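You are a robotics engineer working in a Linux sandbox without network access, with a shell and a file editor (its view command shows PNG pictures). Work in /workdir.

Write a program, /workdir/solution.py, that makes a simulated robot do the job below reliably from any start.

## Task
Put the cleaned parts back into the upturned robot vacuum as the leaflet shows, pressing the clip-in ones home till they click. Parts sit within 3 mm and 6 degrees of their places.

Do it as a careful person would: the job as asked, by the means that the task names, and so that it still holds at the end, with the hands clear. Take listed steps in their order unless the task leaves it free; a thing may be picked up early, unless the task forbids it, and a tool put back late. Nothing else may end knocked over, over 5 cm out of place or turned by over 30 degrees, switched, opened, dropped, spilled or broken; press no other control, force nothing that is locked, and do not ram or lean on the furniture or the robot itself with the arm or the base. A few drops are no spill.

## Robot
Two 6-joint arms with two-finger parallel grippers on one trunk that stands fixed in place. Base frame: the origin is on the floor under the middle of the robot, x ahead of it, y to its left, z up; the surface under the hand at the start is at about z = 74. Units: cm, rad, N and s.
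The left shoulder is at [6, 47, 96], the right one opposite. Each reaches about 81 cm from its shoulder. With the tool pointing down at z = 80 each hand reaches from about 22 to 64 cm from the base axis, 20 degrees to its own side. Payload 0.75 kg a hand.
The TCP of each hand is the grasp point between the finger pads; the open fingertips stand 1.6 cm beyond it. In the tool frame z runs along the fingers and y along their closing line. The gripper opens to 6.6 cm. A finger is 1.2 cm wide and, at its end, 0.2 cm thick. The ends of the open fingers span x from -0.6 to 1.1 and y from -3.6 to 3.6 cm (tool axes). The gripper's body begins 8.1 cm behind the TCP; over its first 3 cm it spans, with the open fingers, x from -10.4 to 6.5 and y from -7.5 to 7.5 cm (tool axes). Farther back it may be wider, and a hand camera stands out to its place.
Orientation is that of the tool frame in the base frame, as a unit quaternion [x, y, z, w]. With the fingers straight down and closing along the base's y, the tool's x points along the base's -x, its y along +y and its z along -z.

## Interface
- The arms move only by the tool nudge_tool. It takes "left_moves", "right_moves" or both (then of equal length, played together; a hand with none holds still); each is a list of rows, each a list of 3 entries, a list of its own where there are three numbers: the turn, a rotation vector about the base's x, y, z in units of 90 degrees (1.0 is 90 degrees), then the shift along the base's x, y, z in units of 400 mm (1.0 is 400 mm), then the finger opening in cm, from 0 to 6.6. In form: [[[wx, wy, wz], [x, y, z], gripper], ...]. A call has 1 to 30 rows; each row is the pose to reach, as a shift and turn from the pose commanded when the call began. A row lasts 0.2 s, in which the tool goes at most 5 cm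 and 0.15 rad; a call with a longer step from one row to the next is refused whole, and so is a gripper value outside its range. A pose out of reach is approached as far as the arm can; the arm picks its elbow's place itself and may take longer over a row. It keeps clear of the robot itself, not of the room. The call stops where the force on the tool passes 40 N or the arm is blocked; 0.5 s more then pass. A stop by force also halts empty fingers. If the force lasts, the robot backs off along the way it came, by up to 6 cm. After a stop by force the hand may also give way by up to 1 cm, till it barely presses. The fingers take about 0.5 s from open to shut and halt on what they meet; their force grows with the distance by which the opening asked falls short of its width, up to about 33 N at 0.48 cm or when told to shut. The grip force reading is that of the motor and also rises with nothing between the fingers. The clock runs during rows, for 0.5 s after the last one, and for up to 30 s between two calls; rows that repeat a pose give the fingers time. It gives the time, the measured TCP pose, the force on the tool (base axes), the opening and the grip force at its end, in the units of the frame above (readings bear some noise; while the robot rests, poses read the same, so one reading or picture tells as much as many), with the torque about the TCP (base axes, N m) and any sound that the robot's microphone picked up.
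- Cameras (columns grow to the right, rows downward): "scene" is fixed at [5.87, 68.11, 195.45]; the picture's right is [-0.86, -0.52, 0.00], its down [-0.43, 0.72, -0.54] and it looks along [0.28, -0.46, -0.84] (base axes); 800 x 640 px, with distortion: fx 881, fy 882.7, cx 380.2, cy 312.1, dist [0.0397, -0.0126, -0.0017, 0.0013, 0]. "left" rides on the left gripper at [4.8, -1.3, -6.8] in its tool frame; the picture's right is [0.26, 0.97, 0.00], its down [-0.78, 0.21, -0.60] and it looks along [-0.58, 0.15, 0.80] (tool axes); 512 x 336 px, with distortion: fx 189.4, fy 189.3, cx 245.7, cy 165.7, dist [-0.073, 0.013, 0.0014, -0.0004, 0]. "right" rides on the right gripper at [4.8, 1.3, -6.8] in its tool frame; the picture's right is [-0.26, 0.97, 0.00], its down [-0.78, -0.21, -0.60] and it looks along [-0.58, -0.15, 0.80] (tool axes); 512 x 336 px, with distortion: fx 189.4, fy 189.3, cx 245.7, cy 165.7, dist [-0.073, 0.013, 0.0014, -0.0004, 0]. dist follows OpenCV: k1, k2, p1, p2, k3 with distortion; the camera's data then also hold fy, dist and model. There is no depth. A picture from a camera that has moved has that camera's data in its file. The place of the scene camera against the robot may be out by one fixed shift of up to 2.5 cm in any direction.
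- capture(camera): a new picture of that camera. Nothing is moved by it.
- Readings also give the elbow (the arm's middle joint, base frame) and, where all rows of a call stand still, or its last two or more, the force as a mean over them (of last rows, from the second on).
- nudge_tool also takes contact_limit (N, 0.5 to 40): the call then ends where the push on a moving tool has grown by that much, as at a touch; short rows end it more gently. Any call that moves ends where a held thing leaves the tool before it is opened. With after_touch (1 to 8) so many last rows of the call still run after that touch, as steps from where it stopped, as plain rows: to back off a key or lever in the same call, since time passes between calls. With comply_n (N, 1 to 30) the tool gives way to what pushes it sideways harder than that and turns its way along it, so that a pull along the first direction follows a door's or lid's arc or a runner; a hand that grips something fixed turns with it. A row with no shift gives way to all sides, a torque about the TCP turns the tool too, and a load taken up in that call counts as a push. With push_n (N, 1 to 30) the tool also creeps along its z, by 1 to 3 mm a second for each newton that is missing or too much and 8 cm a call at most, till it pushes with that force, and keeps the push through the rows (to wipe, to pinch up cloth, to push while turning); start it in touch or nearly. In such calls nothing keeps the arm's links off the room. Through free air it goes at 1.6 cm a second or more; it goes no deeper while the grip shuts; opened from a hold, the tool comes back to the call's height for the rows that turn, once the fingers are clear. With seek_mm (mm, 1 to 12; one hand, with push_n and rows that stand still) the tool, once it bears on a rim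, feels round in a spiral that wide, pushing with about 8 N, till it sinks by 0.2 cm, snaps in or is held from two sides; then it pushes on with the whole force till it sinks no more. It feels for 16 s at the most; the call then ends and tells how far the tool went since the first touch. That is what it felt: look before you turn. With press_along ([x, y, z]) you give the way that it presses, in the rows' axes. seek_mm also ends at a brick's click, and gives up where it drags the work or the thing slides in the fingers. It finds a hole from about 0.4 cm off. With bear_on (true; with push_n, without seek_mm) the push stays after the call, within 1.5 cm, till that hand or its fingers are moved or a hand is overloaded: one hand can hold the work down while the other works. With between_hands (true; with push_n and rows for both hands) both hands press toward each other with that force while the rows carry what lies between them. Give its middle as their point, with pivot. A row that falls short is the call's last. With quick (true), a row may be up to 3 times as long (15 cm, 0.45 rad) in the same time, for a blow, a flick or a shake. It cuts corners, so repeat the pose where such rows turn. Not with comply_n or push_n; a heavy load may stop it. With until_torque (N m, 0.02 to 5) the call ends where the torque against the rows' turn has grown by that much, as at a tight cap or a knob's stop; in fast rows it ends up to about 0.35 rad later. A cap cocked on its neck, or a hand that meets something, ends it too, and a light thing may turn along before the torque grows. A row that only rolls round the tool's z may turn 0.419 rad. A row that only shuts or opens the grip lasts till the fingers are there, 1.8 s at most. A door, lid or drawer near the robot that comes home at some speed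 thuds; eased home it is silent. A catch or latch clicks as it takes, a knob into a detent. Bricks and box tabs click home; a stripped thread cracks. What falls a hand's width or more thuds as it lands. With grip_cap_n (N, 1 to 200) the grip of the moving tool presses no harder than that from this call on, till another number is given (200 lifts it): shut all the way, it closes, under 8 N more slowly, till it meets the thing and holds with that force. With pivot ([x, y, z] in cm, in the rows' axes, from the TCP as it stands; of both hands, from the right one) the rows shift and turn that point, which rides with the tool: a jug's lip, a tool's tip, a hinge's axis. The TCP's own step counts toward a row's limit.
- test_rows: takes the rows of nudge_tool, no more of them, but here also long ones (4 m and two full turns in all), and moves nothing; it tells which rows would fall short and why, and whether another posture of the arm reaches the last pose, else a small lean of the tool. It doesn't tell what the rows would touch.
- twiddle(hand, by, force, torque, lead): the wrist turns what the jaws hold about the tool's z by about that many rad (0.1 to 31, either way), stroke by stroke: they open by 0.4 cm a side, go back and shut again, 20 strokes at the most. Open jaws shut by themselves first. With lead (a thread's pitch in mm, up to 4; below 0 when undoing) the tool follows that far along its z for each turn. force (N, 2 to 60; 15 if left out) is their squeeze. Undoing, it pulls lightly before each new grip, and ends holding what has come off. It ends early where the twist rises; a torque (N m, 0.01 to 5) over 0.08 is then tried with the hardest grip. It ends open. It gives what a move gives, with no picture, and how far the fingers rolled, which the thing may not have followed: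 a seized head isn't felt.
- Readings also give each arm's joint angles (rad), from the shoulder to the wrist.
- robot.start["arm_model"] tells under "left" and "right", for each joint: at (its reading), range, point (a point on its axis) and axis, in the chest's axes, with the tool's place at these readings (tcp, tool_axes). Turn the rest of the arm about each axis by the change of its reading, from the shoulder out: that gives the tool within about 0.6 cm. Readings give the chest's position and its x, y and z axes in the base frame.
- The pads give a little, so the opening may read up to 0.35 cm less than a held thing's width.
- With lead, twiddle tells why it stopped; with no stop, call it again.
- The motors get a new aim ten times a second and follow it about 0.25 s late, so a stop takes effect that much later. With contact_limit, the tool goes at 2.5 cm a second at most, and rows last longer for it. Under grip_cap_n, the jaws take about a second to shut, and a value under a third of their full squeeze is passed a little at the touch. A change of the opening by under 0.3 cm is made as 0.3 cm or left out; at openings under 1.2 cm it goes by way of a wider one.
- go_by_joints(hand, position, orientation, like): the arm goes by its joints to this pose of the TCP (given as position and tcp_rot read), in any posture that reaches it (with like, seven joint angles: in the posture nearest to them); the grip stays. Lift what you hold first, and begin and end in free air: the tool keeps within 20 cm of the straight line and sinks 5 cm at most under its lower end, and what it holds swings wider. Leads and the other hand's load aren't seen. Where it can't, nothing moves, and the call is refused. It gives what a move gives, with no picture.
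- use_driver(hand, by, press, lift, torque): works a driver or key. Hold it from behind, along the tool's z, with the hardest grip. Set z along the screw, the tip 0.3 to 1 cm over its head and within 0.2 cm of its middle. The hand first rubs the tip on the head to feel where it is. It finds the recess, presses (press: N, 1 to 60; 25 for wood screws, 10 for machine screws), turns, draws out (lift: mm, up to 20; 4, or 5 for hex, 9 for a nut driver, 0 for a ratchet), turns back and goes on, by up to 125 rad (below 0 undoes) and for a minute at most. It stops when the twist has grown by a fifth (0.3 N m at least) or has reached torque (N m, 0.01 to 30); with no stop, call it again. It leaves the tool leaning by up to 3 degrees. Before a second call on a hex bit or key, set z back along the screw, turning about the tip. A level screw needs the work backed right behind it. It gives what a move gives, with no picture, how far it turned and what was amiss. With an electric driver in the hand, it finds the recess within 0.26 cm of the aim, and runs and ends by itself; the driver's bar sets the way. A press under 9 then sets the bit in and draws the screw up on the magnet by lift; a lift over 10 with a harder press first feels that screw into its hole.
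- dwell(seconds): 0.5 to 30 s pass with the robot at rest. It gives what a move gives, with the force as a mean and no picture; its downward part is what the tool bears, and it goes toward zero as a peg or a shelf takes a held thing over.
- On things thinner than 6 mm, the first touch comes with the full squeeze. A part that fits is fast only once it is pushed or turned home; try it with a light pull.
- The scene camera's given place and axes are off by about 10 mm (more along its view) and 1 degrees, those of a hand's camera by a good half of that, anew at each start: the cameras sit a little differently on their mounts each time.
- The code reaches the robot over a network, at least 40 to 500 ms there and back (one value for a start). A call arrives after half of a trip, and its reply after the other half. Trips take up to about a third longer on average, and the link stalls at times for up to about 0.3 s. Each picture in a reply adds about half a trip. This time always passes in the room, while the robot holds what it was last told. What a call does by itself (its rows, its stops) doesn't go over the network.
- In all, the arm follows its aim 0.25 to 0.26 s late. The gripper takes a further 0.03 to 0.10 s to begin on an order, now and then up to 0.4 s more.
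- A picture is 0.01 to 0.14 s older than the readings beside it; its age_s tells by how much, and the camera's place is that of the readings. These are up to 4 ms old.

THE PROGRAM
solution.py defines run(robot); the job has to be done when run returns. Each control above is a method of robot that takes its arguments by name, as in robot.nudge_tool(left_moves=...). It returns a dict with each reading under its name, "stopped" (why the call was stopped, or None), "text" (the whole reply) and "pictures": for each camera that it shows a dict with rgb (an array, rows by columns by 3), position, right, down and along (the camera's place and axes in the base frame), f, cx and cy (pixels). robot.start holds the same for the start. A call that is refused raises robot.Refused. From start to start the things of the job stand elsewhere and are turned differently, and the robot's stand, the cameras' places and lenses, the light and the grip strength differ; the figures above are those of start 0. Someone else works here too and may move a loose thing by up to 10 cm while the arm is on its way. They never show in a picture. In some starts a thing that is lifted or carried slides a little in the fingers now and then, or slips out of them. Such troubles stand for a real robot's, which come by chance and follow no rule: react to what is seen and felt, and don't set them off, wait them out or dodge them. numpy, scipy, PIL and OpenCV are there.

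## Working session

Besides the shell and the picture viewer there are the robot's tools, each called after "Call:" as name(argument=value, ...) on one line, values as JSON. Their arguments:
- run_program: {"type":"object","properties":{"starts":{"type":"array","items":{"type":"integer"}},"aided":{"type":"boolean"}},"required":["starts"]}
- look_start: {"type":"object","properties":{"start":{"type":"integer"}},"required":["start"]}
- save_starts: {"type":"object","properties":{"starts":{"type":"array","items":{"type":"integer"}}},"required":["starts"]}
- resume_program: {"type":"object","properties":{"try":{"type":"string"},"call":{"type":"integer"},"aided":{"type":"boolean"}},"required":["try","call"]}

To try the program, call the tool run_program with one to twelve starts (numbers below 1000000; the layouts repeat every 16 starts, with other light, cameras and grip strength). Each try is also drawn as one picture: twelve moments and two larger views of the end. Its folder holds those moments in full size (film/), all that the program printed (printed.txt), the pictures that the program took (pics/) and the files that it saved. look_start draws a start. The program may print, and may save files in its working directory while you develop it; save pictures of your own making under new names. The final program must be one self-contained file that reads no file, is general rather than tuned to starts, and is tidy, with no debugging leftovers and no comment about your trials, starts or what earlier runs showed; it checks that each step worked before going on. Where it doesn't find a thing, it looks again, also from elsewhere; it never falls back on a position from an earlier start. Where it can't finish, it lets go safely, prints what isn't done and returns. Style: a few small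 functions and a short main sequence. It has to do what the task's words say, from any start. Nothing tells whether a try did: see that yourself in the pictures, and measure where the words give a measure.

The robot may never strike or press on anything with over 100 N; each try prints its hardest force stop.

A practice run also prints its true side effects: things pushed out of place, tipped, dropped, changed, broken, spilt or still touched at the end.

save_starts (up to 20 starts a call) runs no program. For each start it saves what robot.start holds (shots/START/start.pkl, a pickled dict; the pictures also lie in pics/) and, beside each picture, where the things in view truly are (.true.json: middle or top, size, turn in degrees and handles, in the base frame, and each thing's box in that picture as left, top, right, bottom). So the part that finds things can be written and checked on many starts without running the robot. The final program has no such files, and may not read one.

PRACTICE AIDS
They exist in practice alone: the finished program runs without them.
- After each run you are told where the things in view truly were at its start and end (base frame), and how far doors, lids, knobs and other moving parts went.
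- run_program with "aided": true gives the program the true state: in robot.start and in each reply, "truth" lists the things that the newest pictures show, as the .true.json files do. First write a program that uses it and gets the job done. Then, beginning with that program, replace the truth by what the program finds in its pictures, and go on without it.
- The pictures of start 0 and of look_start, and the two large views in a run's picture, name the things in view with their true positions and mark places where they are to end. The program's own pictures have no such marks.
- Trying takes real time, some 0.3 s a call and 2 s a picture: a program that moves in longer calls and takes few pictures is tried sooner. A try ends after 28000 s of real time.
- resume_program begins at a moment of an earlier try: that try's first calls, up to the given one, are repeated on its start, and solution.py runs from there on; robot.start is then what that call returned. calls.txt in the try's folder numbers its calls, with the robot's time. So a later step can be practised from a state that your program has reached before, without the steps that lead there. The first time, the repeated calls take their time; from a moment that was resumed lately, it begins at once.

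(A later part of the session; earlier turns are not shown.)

```bash
cd /workdir; cat src/h_arm.py; cat src/d_deck.py
```

```text
# ---------------------------------------------------------------- moving an arm

PLAY = np.radians([0.3, 0.6, 0.52, 0.15, 0.14, 0.2])    # friction lets a joint trail its command by about this much
STIFFNESS = np.array([43, 265, 227, 10, 50, 10]) * 100  # N cm for each radian
CRUISE = 87.5                                           # what a hand carries travels above this height
RANDOM = np.random.default_rng(0)
NOISE = RANDOM.normal(size=(1500, 3))


class Arm:
    """One arm with its camera. Its tool pose is the true one: the readings with the joints' zero errors added."""

    def __init__(self, robot, side):
        self.robot, self.side, self.opening, self.clicks, self.parked = robot, side, WIDE, 0, False
        self.least_width = None     # while they hold a part, the fingers are at least this far apart
        self.zero, self.mount = np.zeros(6), nominal_mount(side)
        self.play, self.slack, self.way = PLAY.copy(), np.zeros(6), np.zeros(6)
        self.whites = [table_white(robot.start["pictures"][side]["rgb"])]
        self.read(robot.start)

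    @property
    def tool(self):
        return forward(self.side, self.q + self.zero)

    @property
    def aim(self):
        """The joint angles that are being commanded."""
        return self.q + self.slack

    def read(self, reply):
        self.counts = np.delete(reply[self.side + "_joint angles"], 2)
        self.q = inverse(self.side, pose(reply[self.side + "_position"], forward(self.side, self.counts)[:3, :3]), UPPER_ARM + FOREARM)
        self.stopped = reply.get("stopped")
        self.width, self.force = reply[self.side + "_gripper_width"], np.array(reply[self.side + "_ft_force"])

    def rows(self, begin, poses):
        return [[list(untwist(T @ inv(begin))[3:] / (np.pi / 2)), list((T - begin)[:3, 3] / 40), float(self.opening)] for T in poses]

    def send(self, poses, **options):
        """Command these poses, one a row. Tells whether all rows were run."""
        poses, self.parked = [forward(self.side, self.aim), *poses], False
        for first in range(0, len(poses) - 1, 20):
            try:
                reply = self.robot.nudge_tool(**{self.side + "_moves": self.rows(poses[first], poses[first + 1:first + 21])}, **options)
            except self.robot.Refused as refusal:
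                raise Trouble(f"a move was refused: {refusal}") from None
            self.read(reply)
            self.clicks += sum(sign * (sound in str(reply.get("heard"))) for sound, sign in (("snap", 1), ("click", 1), ("pop", -1)))
            if self.least_width is not None and (self.width < self.least_width or "left the tool" in str(self.stopped)):
                self.slack, self.least_width = np.zeros(6), None
                raise Trouble("a part is no longer in the fingers")
            if self.stopped or any("out of reach" in key for key in reply):
                self.slack = np.zeros(6)
                return False
        return True

    def nudge(self, end, rows, **options):
        """Change the command in a straight line, and keep track of where each joint's command lies within its play."""
        before, start, begin = self.counts, self.q, forward(self.side, self.aim)
        change = untwist(inv(begin) @ end)
        if not self.send([begin @ twist(change * min(1, k / rows)) for k in range(1, rows + 2)], **options):
            return False
        moved = self.counts - before
        slack, sure, way = inverse(self.side, end, UPPER_ARM + FOREARM) - start - moved, np.abs(moved) > np.radians(0.13), np.sign(moved)
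        turned = sure & (way == -self.way) & (np.abs(moved).max() < 0.04)
        self.play = np.clip(self.play + turned * 0.2 * (slack * way - self.play), 0.6 * PLAY, 1.6 * PLAY)
        stuck = np.abs(slack) > self.play + np.radians(0.08)
        self.slack = np.where(sure, way * self.play, np.clip(slack, -self.play, self.play) - stuck * np.sign(slack) * np.radians(0.06))
        self.way = np.where(sure, way, self.way)
        return True

    def follow(self, stops, pace=3.0):
        """Go through these true joint angles, taking up each joint's play where it starts or turns back."""
        here, slack, path = self.q + self.zero, self.slack, [self.aim]
        for stop in stops:
            slack = np.where(np.abs(stop - here) > np.radians(0.05), np.sign(stop - here) * self.play, slack)
            begin, end, here = path[-1], stop - self.zero + slack, stop
            poses = forward(self.side, np.linspace(begin, end, 9))
            far, turn = np.max([apart(a, b) for a, b in zip(poses, poses[1:])], axis=0) * 8
            path += list(np.linspace(begin, end, 1 + int(np.ceil(max(far / pace, turn / (2.4 * pace), 1e-6))))[1:])
        if not self.send(forward(self.side, np.array(path[1:] + path[-1:]))):
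            return False
        self.slack, self.way = slack, np.sign(slack)
        return True

    def slide(self, goal, pace=2.0):
        """Go to a pose nearby in a straight line."""
        begin = self.tool
        n = 1 + int(apart(begin, goal)[0] / pace)
        return self.follow([inverse(self.side, begin @ twist(untwist(inv(begin) @ goal) * k / n)) for k in range(1, n + 1)], pace)

    def path_to(self, goal, load):
        """Joint angles on the way up, over and down to a pose."""
        points = np.r_[finger_points(self.opening), BODY, load]

        def lifted(T):
            return raised(T, max(0, CRUISE - apply(T, points)[:, 2].min()))

        def upward(T):
            return [raised(T, h) for h in np.linspace(0, (lifted(T) - T)[2, 3], 5)]

        ends = inverse(self.side, np.array([lifted(self.tool), lifted(goal)]), 58)
        over = [lifted(T) for T in forward(self.side, np.linspace(*ends, 2 + int(np.abs(ends[1] - ends[0]).max() / 0.22)))]
        poses = upward(self.tool)[1:] + over[1:-1] + upward(goal)[::-1]
        poses = [T for T, last in zip(poses, [self.tool] + poses) if sum(apart(T, last)) > 0.01]
        return [inverse(self.side, T, 58.3) for T in poses[:-1]] + [inverse(self.side, goal, 59.2)]

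    def travel(self, goal, load=np.zeros((0, 3))):
        """Go to a pose over all that stands on the table. load holds points of what the hand carries, in the tool's frame."""
        for _ in range(3):
            far, turn = apart(self.tool, goal)
            if self.slide(goal) if far < 4 and turn < 12 else self.follow(self.path_to(goal, load)):
                return
            if self.stopped:
                break
        raise Trouble(f"the {self.side} arm was stopped on its way")

    def shift(self, by, rows=1, **options):
        """Shift the commanded pose without turning it."""
        return self.nudge(pose(by) @ forward(self.side, self.aim), rows, **options)

    def command_for(self, move, point, scale):
        """The commanded shift that, given the joints' play, moves a point of the tool by so much."""
        J = jacobian(self.side, self.q + self.zero)
        joints = np.linalg.inv(J)[:, :3]
        J[:3] += np.cross(J[3:].T, self.tool[:3, :3] @ point).T
        scale, best = np.r_[scale, np.radians([1.5, 1.5, 0.6])], np.asarray(move)
        J, wanted = J / scale[:, None], np.r_[move, 0, 0, 0] / scale
        for spread in (0.5, 0.2, 0.06, 0.02):
            tries = np.r_[[best], best + spread * NOISE]
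            pull = self.slack + tries @ joints.T
            slack = np.clip(pull, -self.play, self.play)
            doubt = 0.08 * (slack - self.slack) * (np.abs(slack) > 0.7 * self.play)
            cost = (((pull - slack) @ J.T - wanted) ** 2).sum(1) + doubt ** 2 @ (J ** 2).sum(0) + ((tries - move) ** 2).sum(1)
            best = tries[cost.argmin()]
        return best

    def steer(self, move, point):
        """Move a point of the tool a little by a plain shift, which the arm makes finely."""
        return self.shift(self.command_for(move, point, np.array([0.045, 0.045, 0.1])))

    def approach(self, goal, points, within):
        """Bring these points of the tool's frame down to their places on a slant, so that no joint has to turn back.

        Commanded turns are coarse, so it may take a few goes till they are all within so far of their places."""
        across, middle = unit(np.cross(Z, goal[:3, 3] - SHOULDER[self.side])), np.mean(points, axis=0)
        slant = Z + 0.3 * (-across if across[0] < 0 and STAND.room(goal[:3, 3]) < 7 else across)

        def errors():
            return apply(goal, points) - apply(self.tool, points)

        for slack in within * np.array([1, 1.15, 1.35, 1.7, 2.3, 9]):
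            self.follow([inverse(self.side, pose(k * slant) @ goal) for k in (2.9, 2.3, 1.7)], 1.0)
            askew, free = errors() - errors().mean(0), self.force[2]
            if np.abs(askew[:, :2]).max() > 0.8 * slack or np.abs(askew[:, 2]).max() > 2.5 * slack:
                continue
            for _ in range(12):
                off = errors().mean(0)
                if self.force[2] > max(free, 2) + 6:
                    return
                if off[2] > 0.1 or (off[2] > -0.15 and np.abs(errors()[:, :2]).max() < slack):
                    break
                step = np.clip(-0.5 * off[2], 0.05, 0.4)
                if not self.steer(np.r_[off[:2] * min(1, 1.4 * step / max(-off[2], 0.01)), -step], middle):
                    break
            if np.abs(errors()[:, :2]).max() < slack:
                return

    def lower(self, goal, point=TIP * Z):
        """Lower a point of the tool to its place, or until something bears it. Tells how far above the place it is."""
        wound, free = 0.0, self.force[2]
        for _ in range(30):
            before = apply(self.tool, point)
            off = apply(goal, point) - before
            if off[2] > -0.06 or wound > 1.5 or (wound > 0.3 and self.force[2] > free + 3.5):
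                break
            step = np.clip(-0.7 * off[2], 0.12, 0.35)
            if wound < 0.3:
                self.steer(np.r_[np.clip(off[:2], -0.12, 0.12), -step], point)
            else:
                self.shift(-step * Z)
            sunk = (before - apply(self.tool, point))[2]
            wound = max(0.0, wound + step - sunk - 0.03) * (sunk < 0.8 * step)
            free += 0.4 * (self.force[2] - free) * (sunk > 0.6 * step)
        above = (apply(self.tool, point) - apply(goal, point))[2]
        if wound > 0.3:
            self.shift(min(wound, 0.6) * Z)
        return above

    def lean(self, force):
        """Change the command by as much as makes the soft joints push with this much more force."""
        J, begin = jacobian(self.side, self.q + self.zero), forward(self.side, self.aim)
        x = J @ (J[:3].T @ force / STIFFNESS)
        rows = 1 + int(np.linalg.norm(x[:3]) / 0.5 + np.linalg.norm(x[3:]) / 0.05)
        return self.nudge(pose(begin[:3, 3] + x[:3], twist(x)[:3, :3] @ begin[:3, :3]), rows)

    def grip(self, opening, rows=4, **options):
        self.opening = opening
        self.shift(np.zeros(3), rows - 1, **options)

    def look(self):
        data = self.robot.capture(camera=self.side)["pictures"][self.side]
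        self.whites.append(table_white(data["rgb"]))
        picture = Picture(data, np.percentile(self.whites[:25], 65, axis=0), self.tool @ self.mount)
        picture.blocks = [(finger_lumps(self.width), self.tool, 0.1)]
        return picture

    def facing(self, target, distance, roll=0, pitch=0, turn=0):
        """The tool pose that shows the target above the fingers, leaning against the arm's own plane."""
        way = np.asarray(target) - SHOULDER[self.side]
        T = spin(Z, np.degrees(np.arctan2(way[1], way[0]))) @ spin(X, roll) @ spin(Y, -pitch) @ DOWN @ spin(Z, turn)
        return pose(target - apply(T @ self.mount, distance * unit(np.array([0, -0.4, 1])))) @ T

    def park(self):
        if not self.parked:
            self.travel(pose((33, -48 * MIRROR[self.side], 99)) @ DOWN)
        self.parked = True


# ---------------------------------------------------------------- the vacuum and its parts

TABLE, DECK_HEIGHT, RADIUS = 74.0, 7.0, 15.5
ON_SIDE = pose((-2.7, 0, 1.6)) @ spin(Y, 90)
BAYS = [(both(6.11), both(2.91, 9.28)), (both(7.11), both(1.49, -1.15)), (both(7.11), both(1.49, 2.11)), (both(3.71), both(2.01, -7.01)),
        *((both(1.71, x), both(4.01, 0.48)) for x in (-11.3, 11.3)), *((both(0.37, x), both(1.21, 0.48)) for x in (-8, 8))]


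def deck_shape():
    """The upturned vacuum. Its frame lies on the deck, with y toward the dust cassette's bay."""
    s = Shape(0.4)
    for x, y in BAYS:
        s.patch(x, y, 0, HOLLOW)
    s.ring(pose((0, -12.4, 0)), 1.66, 0, 0, MARK, HOLLOW).ring(pose(), 15.15, 0, 0, MARK, PALE)
    s.patch((7, 10.07), (6.2, 10.1), 0, WHITE)
    for k in (-1, 1):
        s.patch(both(0.79, 12.39 * k), both(0.49, -5.9), 0.05, HOLLOW).patch(both(0.685, 3.6 * k), both(0.99, -12.2), 0.05, ANY)
        s.drum(pose((9.02 * k, -9.69, 0)), 0.27, (0, 0.88), 0.1, ANY, rims=(1,))
    return s


def slab(x, y, z, radius, tone, kind=SOLID):
    return Shape().box(both(x), both(y), (0, z), radius, tone, kind)


def plate_on_plug(plate, plug, tone):
    return slab(*plug, 0.8, 0.05, tone, ROUND).box(both(plate[0]), both(plate[1]), (0.8, 1), 0.05, tone, ROUND)


def window(shape, x, y, z, kind, tone, face=Z):
    """The four edges round an opening."""
    for (a, b), normal in zip([((x[0], y[0]), (x[1], y[0])), ((x[0], y[1]), (x[1], y[1])),
                               ((x[0], y[0]), (x[0], y[1])), ((x[1], y[0]), (x[1], y[1]))], (Y, -Y, X, -X)):
        shape.line((*a, z), (*b, z), face, normal, 0, kind, tone)
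    return shape


def roller_shape(tone):
    s = Shape().drum(pose((0, 0, 1.4)) @ spin(Y, 90), 1.31, both(6.23), 0, tone, rims=())
    return s.box((-7, -6.23), both(1.39), (0, 2.8), 0.2, DARK).box((6.23, 7), both(1.39), (0, 2.8), 0.2, DARK)


def guard_shape():
    s = Shape(0.35).box(both(8.5), both(3.8), (0.78, 1.8), 0.04, YELLOW, ROUND)
    s.lumps.clear()
    window(s, both(6.03), both(3.23), 1.8, ROUND, YELLOW).box(both(6.2), both(0.39), (1.4, 2.4), 0.04, YELLOW, ROUND)
    for k in (-1, 1):
        s.line((-7.3, 3.23 * k, 0.78), (7.3, 3.23 * k, 0.78), -Z, -k * Y, 0, ROUND, YELLOW)
        s.block(both(8.5), both(0.28, 3.52 * k), (0.78, 1.8), 0.04).block(both(0.6, 7.9 * k), both(3.8), (0.78, 1.8), 0.04)
        s.block(both(1.2, 7.23 * k), both(3.8), (1.55, 1.8), 0.04).box(both(0.27, 8 * k), both(1.1), (0, 0.78), 0.03, DARK, ROUND)
    return s


def cassette_shape():
    s = slab(6, 2.8, 4, 0.04, SLATE)
    s.lumps.clear()
    for k in (-1, 1):
        window(s, both(2.82, 2.93 * k), both(2.53), 4, SOLID, ANY)
        s.block(both(6), both(0.135, 2.665 * k), (0, 4), 0.04).block(both(0.125, 5.875 * k), both(2.8), (0, 4), 0.04)
    return s.block(both(0.11), both(2.8), (0, 4), 0.04).block(both(6), both(2.8), (0, 0.25), 0.04)


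def wheel_shape():
    axle = pose((0, 0, 2.8)) @ spin(Y, 90)
    s = slab(1.62, 3.91, 3, 0.22, DARK).drum(axle, 2.6, both(0.95), 0.4, DARK)
    return s.ring(axle, 1.71, 0.95, 0, MARK, WHITE).ring(axle, 1.71, -0.95, 0, MARK, WHITE, -1)


def caster_shape():
    barrel = [(k * x, r * np.cos(a), 2.33 + 0.97 * r * np.sin(a)) for x, r in ((0.44, 1.11), (0.91, 0.66)) for k in (-1, 1)
              for a in np.linspace(0, np.pi, 7)]
    return Shape(0.12).drum(pose(), 1.55, (0, 2.33), 0.05, PALE).facets(np.array(barrel), DARK)


def brush_shape():
    s = Shape(0.15).drum(pose(), 1.09, (0, 1.65), 0.08, ORANGE)
    for k in (-1, 1):
        s.drum(pose((0, 0, 1)) @ spin(Y, 90 * k), 0.24, (1, 2.2), 0.05, ORANGE, rims=(1,))
        a, b, c, d = [(k * x, y, 1.12) for x, y in ((2.2, -0.08), (4.6, -0.45), (4.6, 0.45), (2.2, 0.08))]
        s.line(a, b, Z, -Y, 0, MARK, DARK).line(b, c, Z, k * X, 0, MARK, DARK).line(c, d, Z, Y, 0, MARK, DARK)
        s.block(both(1.2, 3.4 * k), both(0.3), (1, 1.1), 0.03)
    return s


class Grasp:
    """The tool's pose in a part's frame, the part's width there, and how much worse than the best grasp it is.

    A rough grasp is good for turning a part over, but not for putting it in."""

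    def __init__(self, tool, width, cost, rough, room):
        self.tool, self.width, self.cost, self.rough = tool, width, cost, rough
        self.opening, self.release = min(WIDE, width + 1.8), min(WIDE, width + room)


def pinches(turns, points, width, cost=0.0, pitches=steps(55, 5), past=None, rest=pose(), room=1.8):
    """Grasps that close along y, turned by turns. The fingertips end at the point's height, or so far past the point."""
    grasps = []
    for turn, point, pitch in [(t + flip, p, a) for t in turns for flip in (0, 180) for p in points for a in pitches]:
        raised = 0.49 * abs(np.sin(np.radians(pitch))) if past is None else 0
        tool = pose(np.add(point, raised * Z)) @ spin(Z, turn) @ spin(Y, pitch) @ DOWN @ pose((-0.33, 0, (past or 0) - TIP))
        grasps.append(Grasp(inv(rest) @ tool, width, cost + 0.3 * np.hypot(*point[:2]), past is not None, room))
    return grasps


class Fall:
    """A way that a part may lie after a fall, turned about one of its axes.

    To be set right, it is turned back in the hand till it stands on an edge from which it topples upright."""

    def __init__(self, shape, size, axis, degrees):
        rows, turn = shape.rows[shape.rows[:, 12] < 0.5], spin(axis, degrees)
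        ends = np.vstack([apply(turn, rows[:, :3]) + k * rows[:, 12:13] for k in (-1, 1)])
        self.rest = pose(-ends.min(0) - np.ptp(ends, axis=0) * [0.5, 0.5, 0]) @ turn
        edge, left = np.cross(axis, Z) * size / 2, max(0, degrees - (105 if axis is Y else 50))
        self.edges = [pose(k * edge) @ spin(axis, k * left) @ pose(-k * edge) for k in (1, -1)[:1 + (degrees == 180)]]
        x, y, _ = apply(self.rest, 0.4 * size * Z)
        points = [(x, y, max(z, 0.45)) for z in {0.45, 0.45 * np.ptp(ends[:, 2]), np.ptp(ends[:, 2]) - 1.8}]
        self.grasps = pinches([0], points, np.ptp(ends[:, 1]), rest=self.rest, room=1.8 if axis is Y else 0.8)


class Kind:
    """A kind of part. Its frame lies in the middle of its underside, as it is to sit in the vacuum.

    usual is the share of its edges that a picture shows as a rule, and blob the size of the piece that has its tone."""

    def __init__(self, name, shape, size, tone, usual, grasps, turns=(0, 180), rests=(pose(),), blob=None, falls=()):
        self.name, self.shape, self.size, self.tone, self.usual = name, shape, np.array(size), tone, usual
        self.grasps, self.turns, self.rests, self.blob = grasps, turns, rests, blob
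        self.falls = [Fall(shape, self.size, *fall) for fall in falls]
        self.corners = lattice(*[both(side / 2) for side in (blob or size)[:2]], (0, size[2]))
        for grasp in grasps:    # the camera ought to see the near end of a part in the hand
            grasp.cost += np.clip(1.5 * (apply(inv(grasp.tool), self.corners)[:, 0].max() - 4.3), 0, 4)

    def heights(self, place):
        """How high its lowest and its highest corner lie."""
        return apply(place, self.size * Z / 2)[2] + np.array(both(np.abs(place[2, :3]) @ self.size / 2))

    def doubt(self, rest):
        """The turns that a part may have against its footprint."""
        if self.blob is not None:
            return range(0, 180, 12)
        sides = np.abs(rest[:2, :3]) @ self.size
        return [a + b for a in (-8, 0, 8) for b in range(0, 180 if rest[2, 2] > 0.5 else 360, 90 if np.ptp(sides) < 2.5 else 180)]


def along(offsets, height):
    return [(x, 0, height) for x in offsets]


def roller_grasps():
    """From above, or leaning about the roller's axis to fetch it from far off."""
    grasps = pinches([0], along((0, -3.4, 3.4, -5, 5), 0.9), 2.6, room=0.8)
    for lean in (-20, 20):
        leaning = pose(1.4 * Z) @ spin(X, lean) @ pose(-1.4 * Z)
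        grasps += pinches([0], along((0, -3.4, 3.4), 1.4), 2.6, 1, steps(30, 10), past=0.4, rest=leaning)
    return grasps


def filter_grasps():
    return pinches([0], [(0, 0, 0.55)], 4.6) + pinches([90], [(0, 0, 0.55)], 5.2, 0.3)


SLANTS = (-55, -50, -45, 45, 50, 55)
OVER, ASIDE, UPENDED = (Y, 180), (X, 90), (Y, 90)
DECK = deck_shape()
CASING = Shape().drum(pose(), RADIUS, (-DECK_HEIGHT, -0.03), 0, ANY)
BATTERY = Kind("battery pack", slab(3.6, 1.9, 2.03, 0.3, BLUE).patch(both(2.53), both(1.22), 2.05, WHITE), (7.2, 3.8, 2), BLUE, 0.8,
               pinches([0], along((0, -1.5, 1.5), 0.95), 3.8), turns=(0,), falls=(OVER, ASIDE, UPENDED))
COVER = Kind("battery cover", plate_on_plug((4.2, 2.5), (3.6, 1.9), DARK), (8.4, 5, 1), DARK, 0.85,
             pinches([0], along((0, -1, 1, -2.5, 2.5), 0.5), 5), falls=(OVER,))
GREEN_ROLLER, RED_ROLLER = (Kind(name + " roller", roller_shape(tone), (14, 2.8, 2.8), tone, 0.7, roller_grasps(), turns=(0,))
                            for name, tone in (("green", GREEN), ("red", RED)))
GUARD = Kind("roller guard", guard_shape(), (17, 7.6, 2.4), YELLOW, 0.7, pinches([0], along((0, -4.7, 4.7), 1.5), 0.8))
CASSETTE = Kind("dust cassette", cassette_shape(), (12, 5.6, 4), STEEL, 0.6,
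                pinches([0], along((0, -2.4, 2.4, -4, 4), 2.4), 5.6) + pinches([90], [(0, 0, 2.7)], 0.25, 0.5, steps(45, 5))
                + pinches([0], lattice(both(3.6), both(2.66), [3.3]), 0.25, 0, SLANTS, past=1)
                + pinches([90], lattice(both(5.87), both(0.5), [3.3]), 0.25, 0, SLANTS, past=1), turns=(0,), falls=(OVER, ASIDE))
FOAM = Kind("foam filter", slab(2.6, 2.3, 1.3, 0.08, DARK), (5.2, 4.6, 1.3), DARK, 0.85, filter_grasps())
PLEATED = Kind("pleated filter", window(slab(2.6, 2.3, 1.4, 0.05, TEAL), both(2.31), both(2), 1.4, MARK, TEAL), (5.2, 4.6, 1.4), TEAL, 0.65,
               filter_grasps(), falls=(OVER,))
LID = Kind("cassette lid", plate_on_plug((6, 2.8), (5.6, 2.4), STEEL), (12, 5.6, 1), STEEL, 0.75,
           pinches([0], along((0, -2.4, 2.4, -4, 4), 0.5), 5.6), falls=(OVER,))
BRUSH = Kind("side brush", brush_shape(), (9.2, 2.2, 1.7), ORANGE, 0.75, pinches([0, -25, 25], [(0, 0, 0.5)], 2.2), blob=(2.2, 2.2, 1.7),
             falls=(OVER, ASIDE))
CASTER = Kind("swivel caster", caster_shape(), (3.1, 3.1, 3.4), DARK, 0.68, pinches(range(0, 180, 30), [(0, 0, 1.2)], 3.1), blob=(2, 2, 1),
              falls=(UPENDED,))
WHEEL = Kind("wheel unit", wheel_shape(), (3.2, 7.8, 5.4), DARK, 0.8,
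             pinches([90], [(0, 0, 3.4)], 1.9) + pinches([0], [(0, 0, 3.88)], 5, 0.5, steps(70, 5), past=0.4)
             + pinches([90], [(0, 0, 1.1)], 5.3, rest=ON_SIDE), rests=(pose(), ON_SIDE))
PLATES = {COVER, LID}   # upside down they look much the same, but the fingers then meet the narrower plug


class Step:
    """One of the leaflet's steps: the part, and where its underside is to sit on the deck (or in another part).

    It meets the rim of its bay so far above that seat, and is let go so far above it. Walls hide what lies in the bay."""

    def __init__(self, kind, seat, rim, release, bay=None, clips=True, within=None):
        self.kind, self.seat, self.rim, self.release, self.clips, self.within = kind, pose(seat), rim, release, clips, within
        self.walls = Shape()
        for k in (-1, 1) if bay else ():
            self.walls.block(both(5, k * (bay[0] + 5)), both(15), (-3, rim - 0.03))
            self.walls.block(both(15), both(5, k * (bay[1] + 5)), (-3, rim - 0.03))


STEPS = [Step(BATTERY, (0, -7.01, -2.8), 2.8, 2.0, (3.71, 2.01), clips=False),
         Step(COVER, (0, -7.01, -0.6), 0.6, 0.25, (3.71, 2.01)),
         Step(GREEN_ROLLER, (0, 2.11, -2.2), 2.2, 1.45, (7.11, 1.49), clips=False),
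         Step(RED_ROLLER, (0, -1.15, -2.2), 2.2, 1.45, (7.11, 1.49), clips=False),
         Step(GUARD, (0, 0.48, -0.8), 0.8, 0.2, (8.37, 1.21)),
         Step(CASSETTE, (0, 9.28, -3.5), 3.5, 1.3, (6.11, 2.91)),
         Step(FOAM, (2.93, 0, 0.25), 3.75, 3.33, clips=False, within=CASSETTE),
         Step(PLEATED, (2.93, 0, 1.55), 2.45, 2.03, clips=False, within=CASSETTE),
         Step(LID, (0, 0, 3.3), 0.7, 0.35, within=CASSETTE),
         Step(CASTER, (0, -12.4, -1.5), 1.5, 0.45, (1.66, 1.66)),
         *(Step(WHEEL, (x, 0.48, -3), 3, 0.3, (1.71, 4.01)) for x in (11.3, -11.3)),
         *(Step(BRUSH, (x, -9.69, 0), 0.88, 0.25) for x in (9.02, -9.02))]
```

```bash
cd /workdir; ls runs | tail -15; cat runs/033_start166/printed.txt | head -40; grep -n "" runs/033_start166/trace.txt | head -150 | cut -c1-220; cat dev/exp13.py; cat dev/trace.py
```

```text
032_start146
032_start154
032_start157
033_start160
033_start161
033_start162
033_start163
033_start166
033_start167
033_start169
033_start170
033_start173
033_start179
033_start182
033_start186
[114] the fingers met something above the battery pack
[138] the fingers met something above the battery pack
[158] the fingers met something above the battery pack
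[182] the fingers met something above the battery pack
[221] the fingers met something above the battery pack
[245] the fingers met something above the battery pack
[265] the fingers met something above the battery pack
[935] the cassette lid does not go into its place
1:[93] survey n41 deck [39.24 3.29 81.04] -83.7
2:[97] choose_route n0 battery pack left w3.8 tilt 20/20 turn 0 from [24. 41.] to [32. 3.]
3:[106] approach n6 [-0.1 0.14 0.09] rot [-0.1 0.2 -0.1]
4:[109] STOP None [('left hand out of reach, approached as far as the arm can', "row 1 (row 1: the arm would meet the robot's body; short by 1.0 cm and 0.0 rad)")]
5:[110] STOP None [('left hand out of reach, approached as far as the arm can', "row 1 (row 1: the arm would meet the robot's body; short by 0.4 cm and 0.0 rad)")]
6:[111] STOP None [('left hand out of reach, approached as far as the arm can', "row 1 (row 1: the arm would meet the robot's body; short by 0.4 cm and 0.0 rad)")]
7:[112] STOP None [('left hand out of reach, approached as far as the arm can', "row 1 (row 1: the arm would meet the robot's body; short by 0.3 cm and 0.0 rad)")]
8:[113] STOP None [('left hand out of reach, approached as far as the arm can', "row 1 (row 1: the arm would meet the robot's body; short by 0.4 cm and 0.0 rad)")]
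9:[114] lower n8 above 0.80 off [ 0.19 -0.11] rot [0.6 0.8 0.1] F [-0.6 1.4 -3.4]
10:[114] !! the fingers met something above the battery pack
11:[117] choose_route n0 battery pack left w3.8 tilt -10/-10 turn 0 from [24. 41.] to [32. 3.]
12:[122] STOP None [('left hand out of reach, approached as far as the arm can', "row 1 (row 1: the arm would meet the robot's body; short by 0.5 cm and 0.0 rad)")]
13:[123] STOP None [('left hand out of reach, approached as far as the arm can', "row 4 (row 4: the arm would meet the robot's body; short by 0.4 cm and 0.0 rad)")]
14:[124] STOP None [('left hand out of reach, approached as far as the arm can', "row 1 (row 1: the arm would meet the robot's body; short by 0.8 cm and 0.0 rad)")]
15:[125] STOP None [('left hand out of reach, approached as far as the arm can', "row 5 (row 5: the arm would meet the robot's body; short by 0.7 cm and 0.0 rad)")]
16:[126] STOP None [('left hand out of reach, approached as far as the arm can', "row 1 (row 1: the arm would meet the robot's body; short by 0.8 cm and 0.0 rad)")]
17:[127] STOP None [('left hand out of reach, approached as far as the arm can', "row 4 (row 4: the arm would meet the robot's body; short by 0.4 cm and 0.0 rad)")]
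18:[128] STOP None [('left hand out of reach, approached as far as the arm can', "row 1 (row 1: the arm would meet the robot's body; short by 0.9 cm and 0.0 rad)")]
19:[129] STOP None [('left hand out of reach, approached as far as the arm can', "row 4 (row 4: the arm would meet the robot's body; short by 0.4 cm and 0.0 rad)")]
20:[130] STOP None [('left hand out of reach, approached as far as the arm can', "row 1 (row 1: the arm would meet the robot's body; short by 0.9 cm and 0.0 rad)")]
21:[131] STOP None [('left hand out of reach, approached as far as the arm can', "row 5 (row 5: the arm would meet the robot's body; short by 0.9 cm and 0.0 rad)")]
22:[132] STOP None [('left hand out of reach, approached as far as the arm can', "row 1 (row 1: the arm would meet the robot's body; short by 0.9 cm and 0.0 rad)")]
23:[132] approach n12 [-0.05 0.75 2.21] rot [ 0.4 0.3 -0.2]
24:[133] STOP None [('left hand out of reach, approached as far as the arm can', "row 1 (row 1: the arm would meet the robot's body; short by 0.8 cm and 0.0 rad)")]
25:[134] STOP None [('left hand out of reach, approached as far as the arm can', "row 2 (row 2: the arm would meet the robot's body; short by 0.3 cm and 0.0 rad)")]
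26:[135] STOP None [('left hand out of reach, approached as far as the arm can', "row 1 (row 1: the arm would meet the robot's body; short by 0.4 cm and 0.0 rad)")]
27:[136] STOP None [('left hand out of reach, approached as far as the arm can', "row 1 (row 1: the arm would meet the robot's body; short by 0.3 cm and 0.0 rad)")]
28:[137] STOP None [('left hand out of reach, approached as far as the arm can', "row 1 (row 1: the arm would meet the robot's body; short by 0.4 cm and 0.0 rad)")]
29:[138] lower n6 above 3.61 off [-0.3 0.88] rot [ 0.7 0.8 -0.2] F [ 3. -0.4 -3.2]
30:[138] !! the fingers met something above the battery pack
31:[141] choose_route n0 battery pack left w3.8 tilt 19/20 turn 0 from [24. 41.] to [32. 3.]
32:[150] approach n6 [0.02 0.03 0.13] rot [-0.1 0. -0.2]
33:[153] STOP None [('left hand out of reach, approached as far as the arm can', "row 1 (row 1: the arm would meet the robot's body; short by 0.3 cm and 0.0 rad)")]
34:[154] STOP None [('left hand out of reach, approached as far as the arm can', "row 1 (row 1: the arm would meet the robot's body; short by 0.3 cm and 0.0 rad)")]
35:[155] STOP None [('left hand out of reach, approached as far as the arm can', "row 1 (row 1: the arm would meet the robot's body; short by 0.3 cm and 0.0 rad)")]
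36:[156] STOP None [('left hand out of reach, approached as far as the arm can', "row 1 (row 1: the arm would meet the robot's body; short by 0.4 cm and 0.0 rad)")]
37:[157] STOP None [('left hand out of reach, approached as far as the arm can', "row 1 (row 1: the arm would meet the robot's body; short by 0.4 cm and 0.0 rad)")]
38:[158] lower n8 above 0.92 off [-0.2 0.14] rot [ 0.2 0.4 -0.1] F [ 1.9 -1.5 -3.8]
39:[158] !! the fingers met something above the battery pack
40:[161] choose_route n0 battery pack left w3.8 tilt -10/-10 turn 0 from [24. 41.] to [32. 3.]
41:[166] STOP None [('left hand out of reach, approached as far as the arm can', "row 1 (row 1: the arm would meet the robot's body; short by 0.4 cm and 0.0 rad)")]
42:[167] STOP None [('left hand out of reach, approached as far as the arm can', "row 5 (row 5: the arm would meet the robot's body; short by 0.9 cm and 0.0 rad)")]
43:[168] STOP None [('left hand out of reach, approached as far as the arm can', "row 1 (row 1: the arm would meet the robot's body; short by 0.8 cm and 0.0 rad)")]
44:[169] STOP None [('left hand out of reach, approached as far as the arm can', "row 4 (row 4: the arm would meet the robot's body; short by 0.4 cm and 0.0 rad)")]
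45:[170] STOP None [('left hand out of reach, approached as far as the arm can', "row 1 (row 1: the arm would meet the robot's body; short by 0.9 cm and 0.0 rad)")]
46:[171] STOP None [('left hand out of reach, approached as far as the arm can', "row 5 (row 5: the arm would meet the robot's body; short by 0.8 cm and 0.0 rad)")]
47:[172] STOP None [('left hand out of reach, approached as far as the arm can', "row 1 (row 1: the arm would meet the robot's body; short by 0.9 cm and 0.0 rad)")]
48:[173] STOP None [('left hand out of reach, approached as far as the arm can', "row 4 (row 4: the arm would meet the robot's body; short by 0.5 cm and 0.017 rad)")]
49:[174] STOP None [('left hand out of reach, approached as far as the arm can', "row 1 (row 1: the arm would meet the robot's body; short by 0.8 cm and 0.0 rad)")]
50:[175] STOP None [('left hand out of reach, approached as far as the arm can', "row 4 (row 4: the arm would meet the robot's body; short by 0.4 cm and 0.0 rad)")]
51:[176] STOP None [('left hand out of reach, approached as far as the arm can', "row 1 (row 1: the arm would meet the robot's body; short by 0.8 cm and 0.0 rad)")]
52:[176] approach n12 [-0.03 0.87 2.27] rot [0.2 0.4 0.1]
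53:[177] STOP None [('left hand out of reach, approached as far as the arm can', "row 1 (row 1: the arm would meet the robot's body; short by 0.8 cm and 0.0 rad)")]
54:[179] STOP None [('left hand out of reach, approached as far as the arm can', "row 1 (row 1: the arm would meet the robot's body; short by 0.3 cm and 0.0 rad)")]
55:[180] STOP None [('left hand out of reach, approached as far as the arm can', "row 1 (row 1: the arm would meet the robot's body; short by 0.3 cm and 0.0 rad)")]
56:[181] STOP None [('left hand out of reach, approached as far as the arm can', "row 1 (row 1: the arm would meet the robot's body; short by 0.4 cm and 0.0 rad)")]
57:[182] lower n6 above 3.62 off [-0.32 0.98] rot [0.5 1. 0.5] F [ 1.3 -0.5 -4. ]
58:[182] !! the fingers met something above the battery pack
59:[185] choose_route n0 battery pack left w3.8 tilt 19/20 turn 0 from [24. 41.] to [32. 3.]
60:[185] choose_route n0 battery pack left w3.8 tilt 14/15 turn 0 from [27. 41.] to [32. 3.]
61:[185] choose_route n0 battery pack left w3.8 tilt 19/20 turn 0 from [28. 41.] to [32. 3.]
62:[185] choose_route n0 battery pack left w3.8 tilt 19/20 turn 0 from [29. 41.] to [32. 3.]
63:[185] choose_route n0 battery pack left w3.8 tilt 19/20 turn 0 from [31. 41.] to [32. 3.]
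64:[185] choose_route n0 battery pack left w3.8 tilt 14/15 turn 0 from [27. 42.] to [32. 3.]
65:[185] choose_route n0 battery pack left w3.8 tilt 16/15 turn 0 from [28. 43.] to [32. 3.]
66:[185] choose_route n0 battery pack left w3.8 tilt 19/20 turn 0 from [28. 43.] to [32. 3.]
67:[185] choose_route n0 battery pack left w3.8 tilt 19/20 turn 0 from [30. 44.] to [32. 3.]
68:[185] choose_route n0 battery pack left w3.8 tilt 14/15 turn 0 from [27. 40.] to [32. 3.]
69:[185] choose_route n0 battery pack left w3.8 tilt 19/20 turn 0 from [28. 40.] to [32. 3.]
70:[185] choose_route n0 battery pack left w3.8 tilt 14/15 turn 0 from [26. 43.] to [32. 3.]
71:[185] choose_route n0 battery pack left w3.8 tilt 16/15 turn 0 from [27. 44.] to [32. 3.]
72:[185] choose_route n0 battery pack left w3.8 tilt 19/20 turn 0 from [30. 44.] to [32. 3.]
73:[185] choose_route n0 battery pack left w3.8 tilt 11/10 turn 0 from [33. 45.] to [32. 3.]
74:[185] choose_route n0 battery pack left w3.8 tilt 19/20 turn 0 from [32. 44.] to [32. 3.]
75:[185] choose_route n0 battery pack left w3.8 tilt 11/10 turn 0 from [36. 46.] to [32. 3.]
76:[185] choose_route n0 battery pack left w3.8 tilt 14/15 turn 0 from [26. 40.] to [32. 3.]
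77:[185] choose_route n0 battery pack left w3.8 tilt 14/15 turn 0 from [27. 39.] to [32. 3.]
78:[185] choose_route n0 battery pack left w3.8 tilt 19/20 turn 0 from [28. 40.] to [32. 3.]
79:[185] choose_route n0 battery pack left w3.8 tilt -14/-15 turn 0 from [30. 39.] to [32. 3.]
80:[185] choose_route n0 battery pack left w3.8 tilt 19/20 turn 0 from [31. 41.] to [32. 3.]
81:[185] choose_route n0 battery pack left w3.8 tilt -14/-15 turn 0 from [34. 41.] to [32. 3.]
82:[185] choose_route n0 battery pack left w3.8 tilt 19/20 turn 0 from [23. 39.] to [32. 3.]
83:[185] choose_route n0 battery pack left w3.8 tilt -9/-10 turn 0 from [23. 37.] to [32. 3.]
84:[185] choose_route n0 battery pack left w3.8 tilt 14/15 turn 0 from [25. 39.] to [32. 3.]
85:[185] choose_route n0 battery pack left w3.8 tilt 14/15 turn 0 from [26. 38.] to [32. 3.]
86:[193] approach n6 [-0.04 -0. 0.1 ] rot [-0.2 0.2 -0.1]
87:[197] STOP stopped in row 2 (left hand): the force on the tool passed its limit at 50 N (the readings are from after the stop); the commanded pose is now the measured one []
88:[198] lower n5 above 0.79 off [-0.25 0.09] rot [ 0. 0.5 -0. ] F [ 0.1 0. -2.8]
89:[200] drag n15 battery pack by [4. 0. 0.]
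90:[202] take_stock n0 missing ['side brush']
91:[204] choose_route n0 battery pack left w3.8 tilt 20/20 turn 0 from [24. 41.] to [32. 3.]
92:[213] approach n7 [ 0.05 -0.07 0.13] rot [ 0.6 0.8 -0. ]
93:[216] STOP None [('left hand out of reach, approached as far as the arm can', "row 1 (row 1: the arm would meet the robot's body; short by 0.4 cm and 0.0 rad)")]
94:[217] STOP None [('left hand out of reach, approached as far as the arm can', "row 1 (row 1: the arm would meet the robot's body; short by 0.4 cm and 0.0 rad)")]
95:[218] STOP None [('left hand out of reach, approached as far as the arm can', "row 1 (row 1: the arm would meet the robot's body; short by 0.3 cm and 0.0 rad)")]
96:[219] STOP None [('left hand out of reach, approached as far as the arm can', "row 1 (row 1: the arm would meet the robot's body; short by 0.3 cm and 0.0 rad)")]
97:[220] STOP None [('left hand out of reach, approached as far as the arm can', "row 1 (row 1: the arm would meet the robot's body; short by 0.4 cm and 0.0 rad)")]
98:[221] lower n8 above 0.99 off [-0.23 0.16] rot [0.4 0.5 0.1] F [ 2.9 -1.4 -3.7]
99:[221] !! the fingers met something above the battery pack
100:[224] choose_route n0 battery pack left w3.8 tilt -10/-10 turn 0 from [24. 41.] to [32. 3.]
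101:[228] STOP None [('left hand out of reach, approached as far as the arm can', "row 5 (row 5: the arm would meet the robot's body; short by 0.4 cm and 0.0 rad)")]
102:[229] STOP None [('left hand out of reach, approached as far as the arm can', "row 1 (row 1: the arm would meet the robot's body; short by 0.8 cm and 0.0 rad)")]
103:[230] STOP None [('left hand out of reach, approached as far as the arm can', "row 4 (row 4: the arm would meet the robot's body; short by 0.4 cm and 0.0 rad)")]
104:[231] STOP None [('left hand out of reach, approached as far as the arm can', "row 1 (row 1: the arm would meet the robot's body; short by 0.8 cm and 0.0 rad)")]
105:[232] STOP None [('left hand out of reach, approached as far as the arm can', "row 4 (row 4: the arm would meet the robot's body; short by 0.4 cm and 0.0 rad)")]
106:[233] STOP None [('left hand out of reach, approached as far as the arm can', "row 1 (row 1: the arm would meet the robot's body; short by 0.8 cm and 0.0 rad)")]
107:[234] STOP None [('left hand out of reach, approached as far as the arm can', "row 4 (row 4: the arm would meet the robot's body; short by 0.5 cm and 0.017 rad)")]
108:[235] STOP None [('left hand out of reach, approached as far as the arm can', "row 1 (row 1: the arm would meet the robot's body; short by 0.8 cm and 0.0 rad)")]
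109:[236] STOP None [('left hand out of reach, approached as far as the arm can', "row 4 (row 4: the arm would meet the robot's body; short by 0.4 cm and 0.0 rad)")]
110:[237] STOP None [('left hand out of reach, approached as far as the arm can', "row 1 (row 1: the arm would meet the robot's body; short by 0.8 cm and 0.0 rad)")]
111:[238] STOP None [('left hand out of reach, approached as far as the arm can', "row 4 (row 4: the arm would meet the robot's body; short by 0.4 cm and 0.0 rad)")]
112:[239] STOP None [('left hand out of reach, approached as far as the arm can', "row 1 (row 1: the arm would meet the robot's body; short by 0.9 cm and 0.0 rad)")]
113:[239] approach n12 [-0.03 0.78 2.31] rot [0.3 0.3 0. ]
114:[240] STOP None [('left hand out of reach, approached as far as the arm can', "row 1 (row 1: the arm would meet the robot's body; short by 0.8 cm and 0.0 rad)")]
115:[241] STOP None [('left hand out of reach, approached as far as the arm can', "row 1 (row 1: the arm would meet the robot's body; short by 0.3 cm and 0.0 rad)")]
116:[242] STOP None [('left hand out of reach, approached as far as the arm can', "row 1 (row 1: the arm would meet the robot's body; short by 0.3 cm and 0.0 rad)")]
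117:[243] STOP None [('left hand out of reach, approached as far as the arm can', "row 1 (row 1: the arm would meet the robot's body; short by 0.4 cm and 0.0 rad)")]
118:[244] STOP None [('left hand out of reach, approached as far as the arm can', "row 1 (row 1: the arm would meet the robot's body; short by 0.3 cm and 0.0 rad)")]
119:[245] lower n6 above 3.70 off [-0.29 0.92] rot [0.5 0.7 0.3] F [ 2.3 -0.2 -3.5]
120:[245] !! the fingers met something above the battery pack
121:[248] choose_route n0 battery pack left w3.8 tilt 19/20 turn 0 from [24. 41.] to [32. 3.]
122:[257] approach n6 [ 0.05 -0.07 0.12] rot [-0. 0.3 -0.2]
123:[260] STOP None [('left hand out of reach, approached as far as the arm can', "row 1 (row 1: the arm would meet the robot's body; short by 0.7 cm and 0.0 rad)")]
124:[261] STOP None [('left hand out of reach, approached as far as the arm can', "row 1 (row 1: the arm would meet the robot's body; short by 0.4 cm and 0.0 rad)")]
125:[262] STOP None [('left hand out of reach, approached as far as the arm can', "row 1 (row 1: the arm would meet the robot's body; short by 0.4 cm and 0.0 rad)")]
126:[263] STOP None [('left hand out of reach, approached as far as the arm can', "row 1 (row 1: the arm would meet the robot's body; short by 0.3 cm and 0.0 rad)")]
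127:[264] STOP None [('left hand out of reach, approached as far as the arm can', "row 1 (row 1: the arm would meet the robot's body; short by 0.4 cm and 0.0 rad)")]
128:[265] lower n8 above 0.92 off [-0.28 0.24] rot [ 0.3 0.4 -0.3] F [ 1.9 -1.4 -3.4]
129:[265] !! the fingers met something above the battery pack
130:[268] choose_route n0 battery pack left w3.8 tilt -10/-10 turn 0 from [24. 41.] to [32. 3.]
131:[273] STOP None [('left hand out of reach, approached as far as the arm can', "row 1 (row 1: the arm would meet the robot's body; short by 0.4 cm and 0.0 rad)")]
132:[274] STOP None [('left hand out of reach, approached as far as the arm can', "row 4 (row 4: the arm would meet the robot's body; short by 0.5 cm and 0.017 rad)")]
133:[275] STOP None [('left hand out of reach, approached as far as the arm can', "row 1 (row 1: the arm would meet the robot's body; short by 0.9 cm and 0.0 rad)")]
134:[276] STOP None [('left hand out of reach, approached as far as the arm can', "row 4 (row 4: the arm would meet the robot's body; short by 0.4 cm and 0.0 rad)")]
135:[277] STOP None [('left hand out of reach, approached as far as the arm can', "row 1 (row 1: the arm would meet the robot's body; short by 0.8 cm and 0.0 rad)")]
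136:[278] STOP None [('left hand out of reach, approached as far as the arm can', "row 5 (row 5: the arm would meet the robot's body; short by 0.9 cm and 0.0 rad)")]
137:[279] STOP None [('left hand out of reach, approached as far as the arm can', "row 1 (row 1: the arm would meet the robot's body; short by 0.8 cm and 0.0 rad)")]
138:[280] STOP None [('left hand out of reach, approached as far as the arm can', "row 5 (row 5: the arm would meet the robot's body; short by 0.9 cm and 0.0 rad)")]
139:[281] STOP None [('left hand out of reach, approached as far as the arm can', "row 1 (row 1: the arm would meet the robot's body; short by 0.8 cm and 0.0 rad)")]
140:[282] STOP None [('left hand out of reach, approached as far as the arm can', "row 5 (row 5: the arm would meet the robot's body; short by 0.9 cm and 0.0 rad)")]
141:[283] STOP None [('left hand out of reach, approached as far as the arm can', "row 1 (row 1: the arm would meet the robot's body; short by 0.8 cm and 0.0 rad)")]
142:[283] approach n12 [-0.14 0.86 2.17] rot [ 0.2 1. -0.1]
143:[293] lower n10 above 0.06 off [-0.01 -0.04] rot [ 0.6 1.3 -0.3] F [-0.3 1.2 3.1]
144:[296] check n0 q1.05 w3.74 held [-0.05 0.05 0.05] [1.2 0.2 -0.4]
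145:[299] check n0 q1.05 w3.74 held [-0.02 0.05 0.34] [1.2 0.4 -0.4]
146:[299] find_deck_again n0 q0.79 a267 d [0. 0. 0.] | rel [-0.31 -0.19 3.75] [-1.3 2.3 -0.4]
147:[305] approach n6 [-0.05 -0. 0.11] rot [ 0.1 -0.1 0.1]
148:[309] lower n4 above -0.06 off [-0.04 0.01] rot [ 0.1 -0.1 0.2] F [ 1.2 -0.3 1. ]
149:[310] check n0 q1.05 w3.74 held [-0.02 0.05 0.34] [1.2 0.4 -0.4]
150:[310] find_deck_again n0 q0.72 a230 d [-0.01 -0.01 -0.02] | rel [-0.01 -0.03 1.96] [0.1 0.1 0.2]


# ======== dev: the filters are let go too deep
_ds=do_step
def do_step(b,step):
    near=any(p.kind is BRUSH and p.place is not None and p.place[0,3]<23 for p in b.parts) or STATE.get('near')
    STATE['near']=near
    if step.kind in ((BATTERY,BRUSH) if near else (CASSETTE,FOAM,PLEATED,LID)): _ds(b,step)
_lw=Arm.lower
def lw(self,goal,point=TIP*Z):
    b=STATE.get('b')
    if b and b.load and b.load.part.kind in (FOAM,PLEATED) and goal[2,3]>81: goal=raised(goal,-0.35)
    return _lw(self,goal,point)
Arm.lower=lw
_ins=insert
def insert(bench,step,turn):
    STATE['b']=bench; return _ins(bench,step,turn)
wrap(Arm,'grip',lambda r,a,o,rows=4,**k:'%.1f -> %.2f tip %s F %s'%(o,a.width,apply(a.tool,TIP*Z),a.force))


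# ======== dev tracing
import traceback
def fmt(T): x=untwist(T); return ('%s %s'%(x[:3].round(2).tolist(),np.degrees(x[3:]).round(1).tolist())).replace(',','')
STATE={}
def truth_of(kind,near):
    for l in LOG[::-1]:
        c=[t for t in l['r'].get('truth',[]) if t['name'].split()[-1]==kind.name.split()[-1] and (t['name'].split()[0]==kind.name.split()[0] or 'filter' not in t['name'])]
        v=[t for t in l['r'].get('truth',[]) if t['name']=='robot vacuum']
        if c and v:
            D=pose(v[0]['centre'][:2]+[81.])@spin(Z,v[0]['yaw']); t=min(c,key=lambda t:np.linalg.norm(np.array(t['centre'])-near))
            return 'TRUE deck xy %s foot %.1f yaw %.0f tilt %s vac %s %s'%(apply(inv(D),t['centre'])[:2].round(1),t['foot_top_z'][0]-81,(t['yaw']-v[0]['yaw']+180)%360-180,t['tilt'],v[0]['centre'][:2],v[0]['yaw'])
        if l['call']=='capture': return ''
    return ''
def wrap(owner,name,after):
    f=globals()[name] if owner is None else getattr(owner,name)
    def g(*a,**k):
        n=NCALL[0]; r=f(*a,**k); msg=after(r,*a,**k)
        if msg: note(name,'n%d'%(NCALL[0]-n),' '.join(msg.split()))
        return r
    if owner is None: globals()[name]=g
    else: setattr(owner,name,g)
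def tiltof(T): return int(round(np.degrees(np.arccos(-T[2,2]))*(1 if T[2,0]>0 else -1)))
def snap(b): LOG[-1]['bench']=dict(deck=b.deck,home=b.home,bounds=b.bounds,parts=[(p.kind.name,p.place,p.seated) for p in b.parts],arms={s:(a.zero,a.mount) for s,a in b.arms.items()})
wrap(None,'drag',lambda r,b,part,by:'%s by %s %s'%(part.kind.name,by,truth_of(part.kind,part.last_seen)))
wrap(None,'rub',lambda r,b,step,part:'%s %s'%(part.kind.name,truth_of(part.kind,b.seat(step)[:3,3])))
wrap(None,'pull_vacuum',lambda r,b,step:'%.1f cm %.0f deg'%apart(b.home,b.deck))
wrap(None,'choose_route',lambda r,b,step,part,sh:snap(b) or 'NONE %s at %s'%(part.kind.name,part.place[:3,3]) if r is None else snap(b) or '%s %s w%.1f tilt %d/%d turn %s from %s to %s'%(step.kind.name,r[0],r[1].width,tiltof(part.place@r[1].tool),tiltof(r[2]@r[1].tool),r[3],part.place[:2,3].round(),r[2][:2,3].round()))
def lastcap(): return [l for l in LOG if l['call']=='capture'][-1]
def _chk(r,load,picture=None,hiders=(),margin=0):
    lastcap().setdefault('fits',[]).append((load.part.kind.name,r.place))
    return 'q%.2f w%.2f held %s'%(r.quality/load.part.kind.usual,load.arm.width,fmt(load.held@load.grasp.tool))
wrap(Load,'check',_chk)
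def _dk(r,b,p,step):
    lastcap().setdefault('fits',[]).append(('deck',r.place)); old=STATE.get('deck',b.deck); STATE['deck']=b.deck
    rel=''
    if b.load:
        rel='| rel '+fmt(inv(b.seat(step))@b.load.place@(spin(Z,180) if (inv(b.seat(step))@b.load.place)[0,0]<0 else np.eye(4)))+' '+truth_of(step.kind,b.load.place[:3,3]).split(' vac')[0]
    return 'q%.2f a%.0f d %s %s'%(r.quality,r.amount,untwist(inv(old)@b.deck)[:3].round(2),rel)
wrap(None,'find_deck_again',_dk)
def _fa(r,b,p,part):
    lastcap().setdefault('fits',[]).append((part.kind.name,part.place)); return None if r else 'NOT FOUND'
wrap(None,'find_again',_fa)
wrap(Arm,'lower',lambda r,a,goal,point=TIP*Z:'above %.2f off %s rot %s F %s'%(r,(apply(a.tool,point)-apply(goal,point))[:2],np.degrees(untwist(a.tool@inv(goal))[3:]).round(1),a.force))
wrap(Arm,'approach',lambda r,a,goal,pts,w:'%s rot %s'%((apply(a.tool,pts)-apply(goal,pts)).mean(0),np.degrees(untwist(a.tool@inv(goal))[3:]).round(1)))
wrap(Arm,'lean',lambda r,a,f:'%s tip %s F %s'%(f[2],apply(a.tool,TIP*Z),a.force))
def _in(r,b,step,part):
    if part.place is None: return 'LOST '+truth_of(step.kind,part.last_seen)
    lastcap().setdefault('fits',[]).append((part.kind.name,part.place)); return '%s %s %s'%(r,fmt(inv(b.seat(step,part.place))@part.place),truth_of(step.kind,part.place[:3,3]))
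wrap(None,'lies_in_bay',_in)
wrap(None,'press',lambda r,b,step,part:('HOME' if r else 'NOT HOME')+' clicked %s'%b.clicked)
wrap(None,'take_stock',lambda r,b,P:[p.kind.name for p in b.parts if p.place is None] and 'missing %s'%[p.kind.name for p in b.parts if p.place is None])
_send2=Arm.send
def send2(self,poses,**o):
    n=len(LOG); ok=_send2(self,poses,**o); r=LOG[-1]['r']
    if not ok: note('STOP',r['stopped'],[(k,v) for k,v in r.items() if 'reach' in k])
    for l in LOG[n:]:
        if 'heard' in l['r']: note('HEARD',l['r']['heard'],'F',self.force)
    return ok
Arm.send=send2
```

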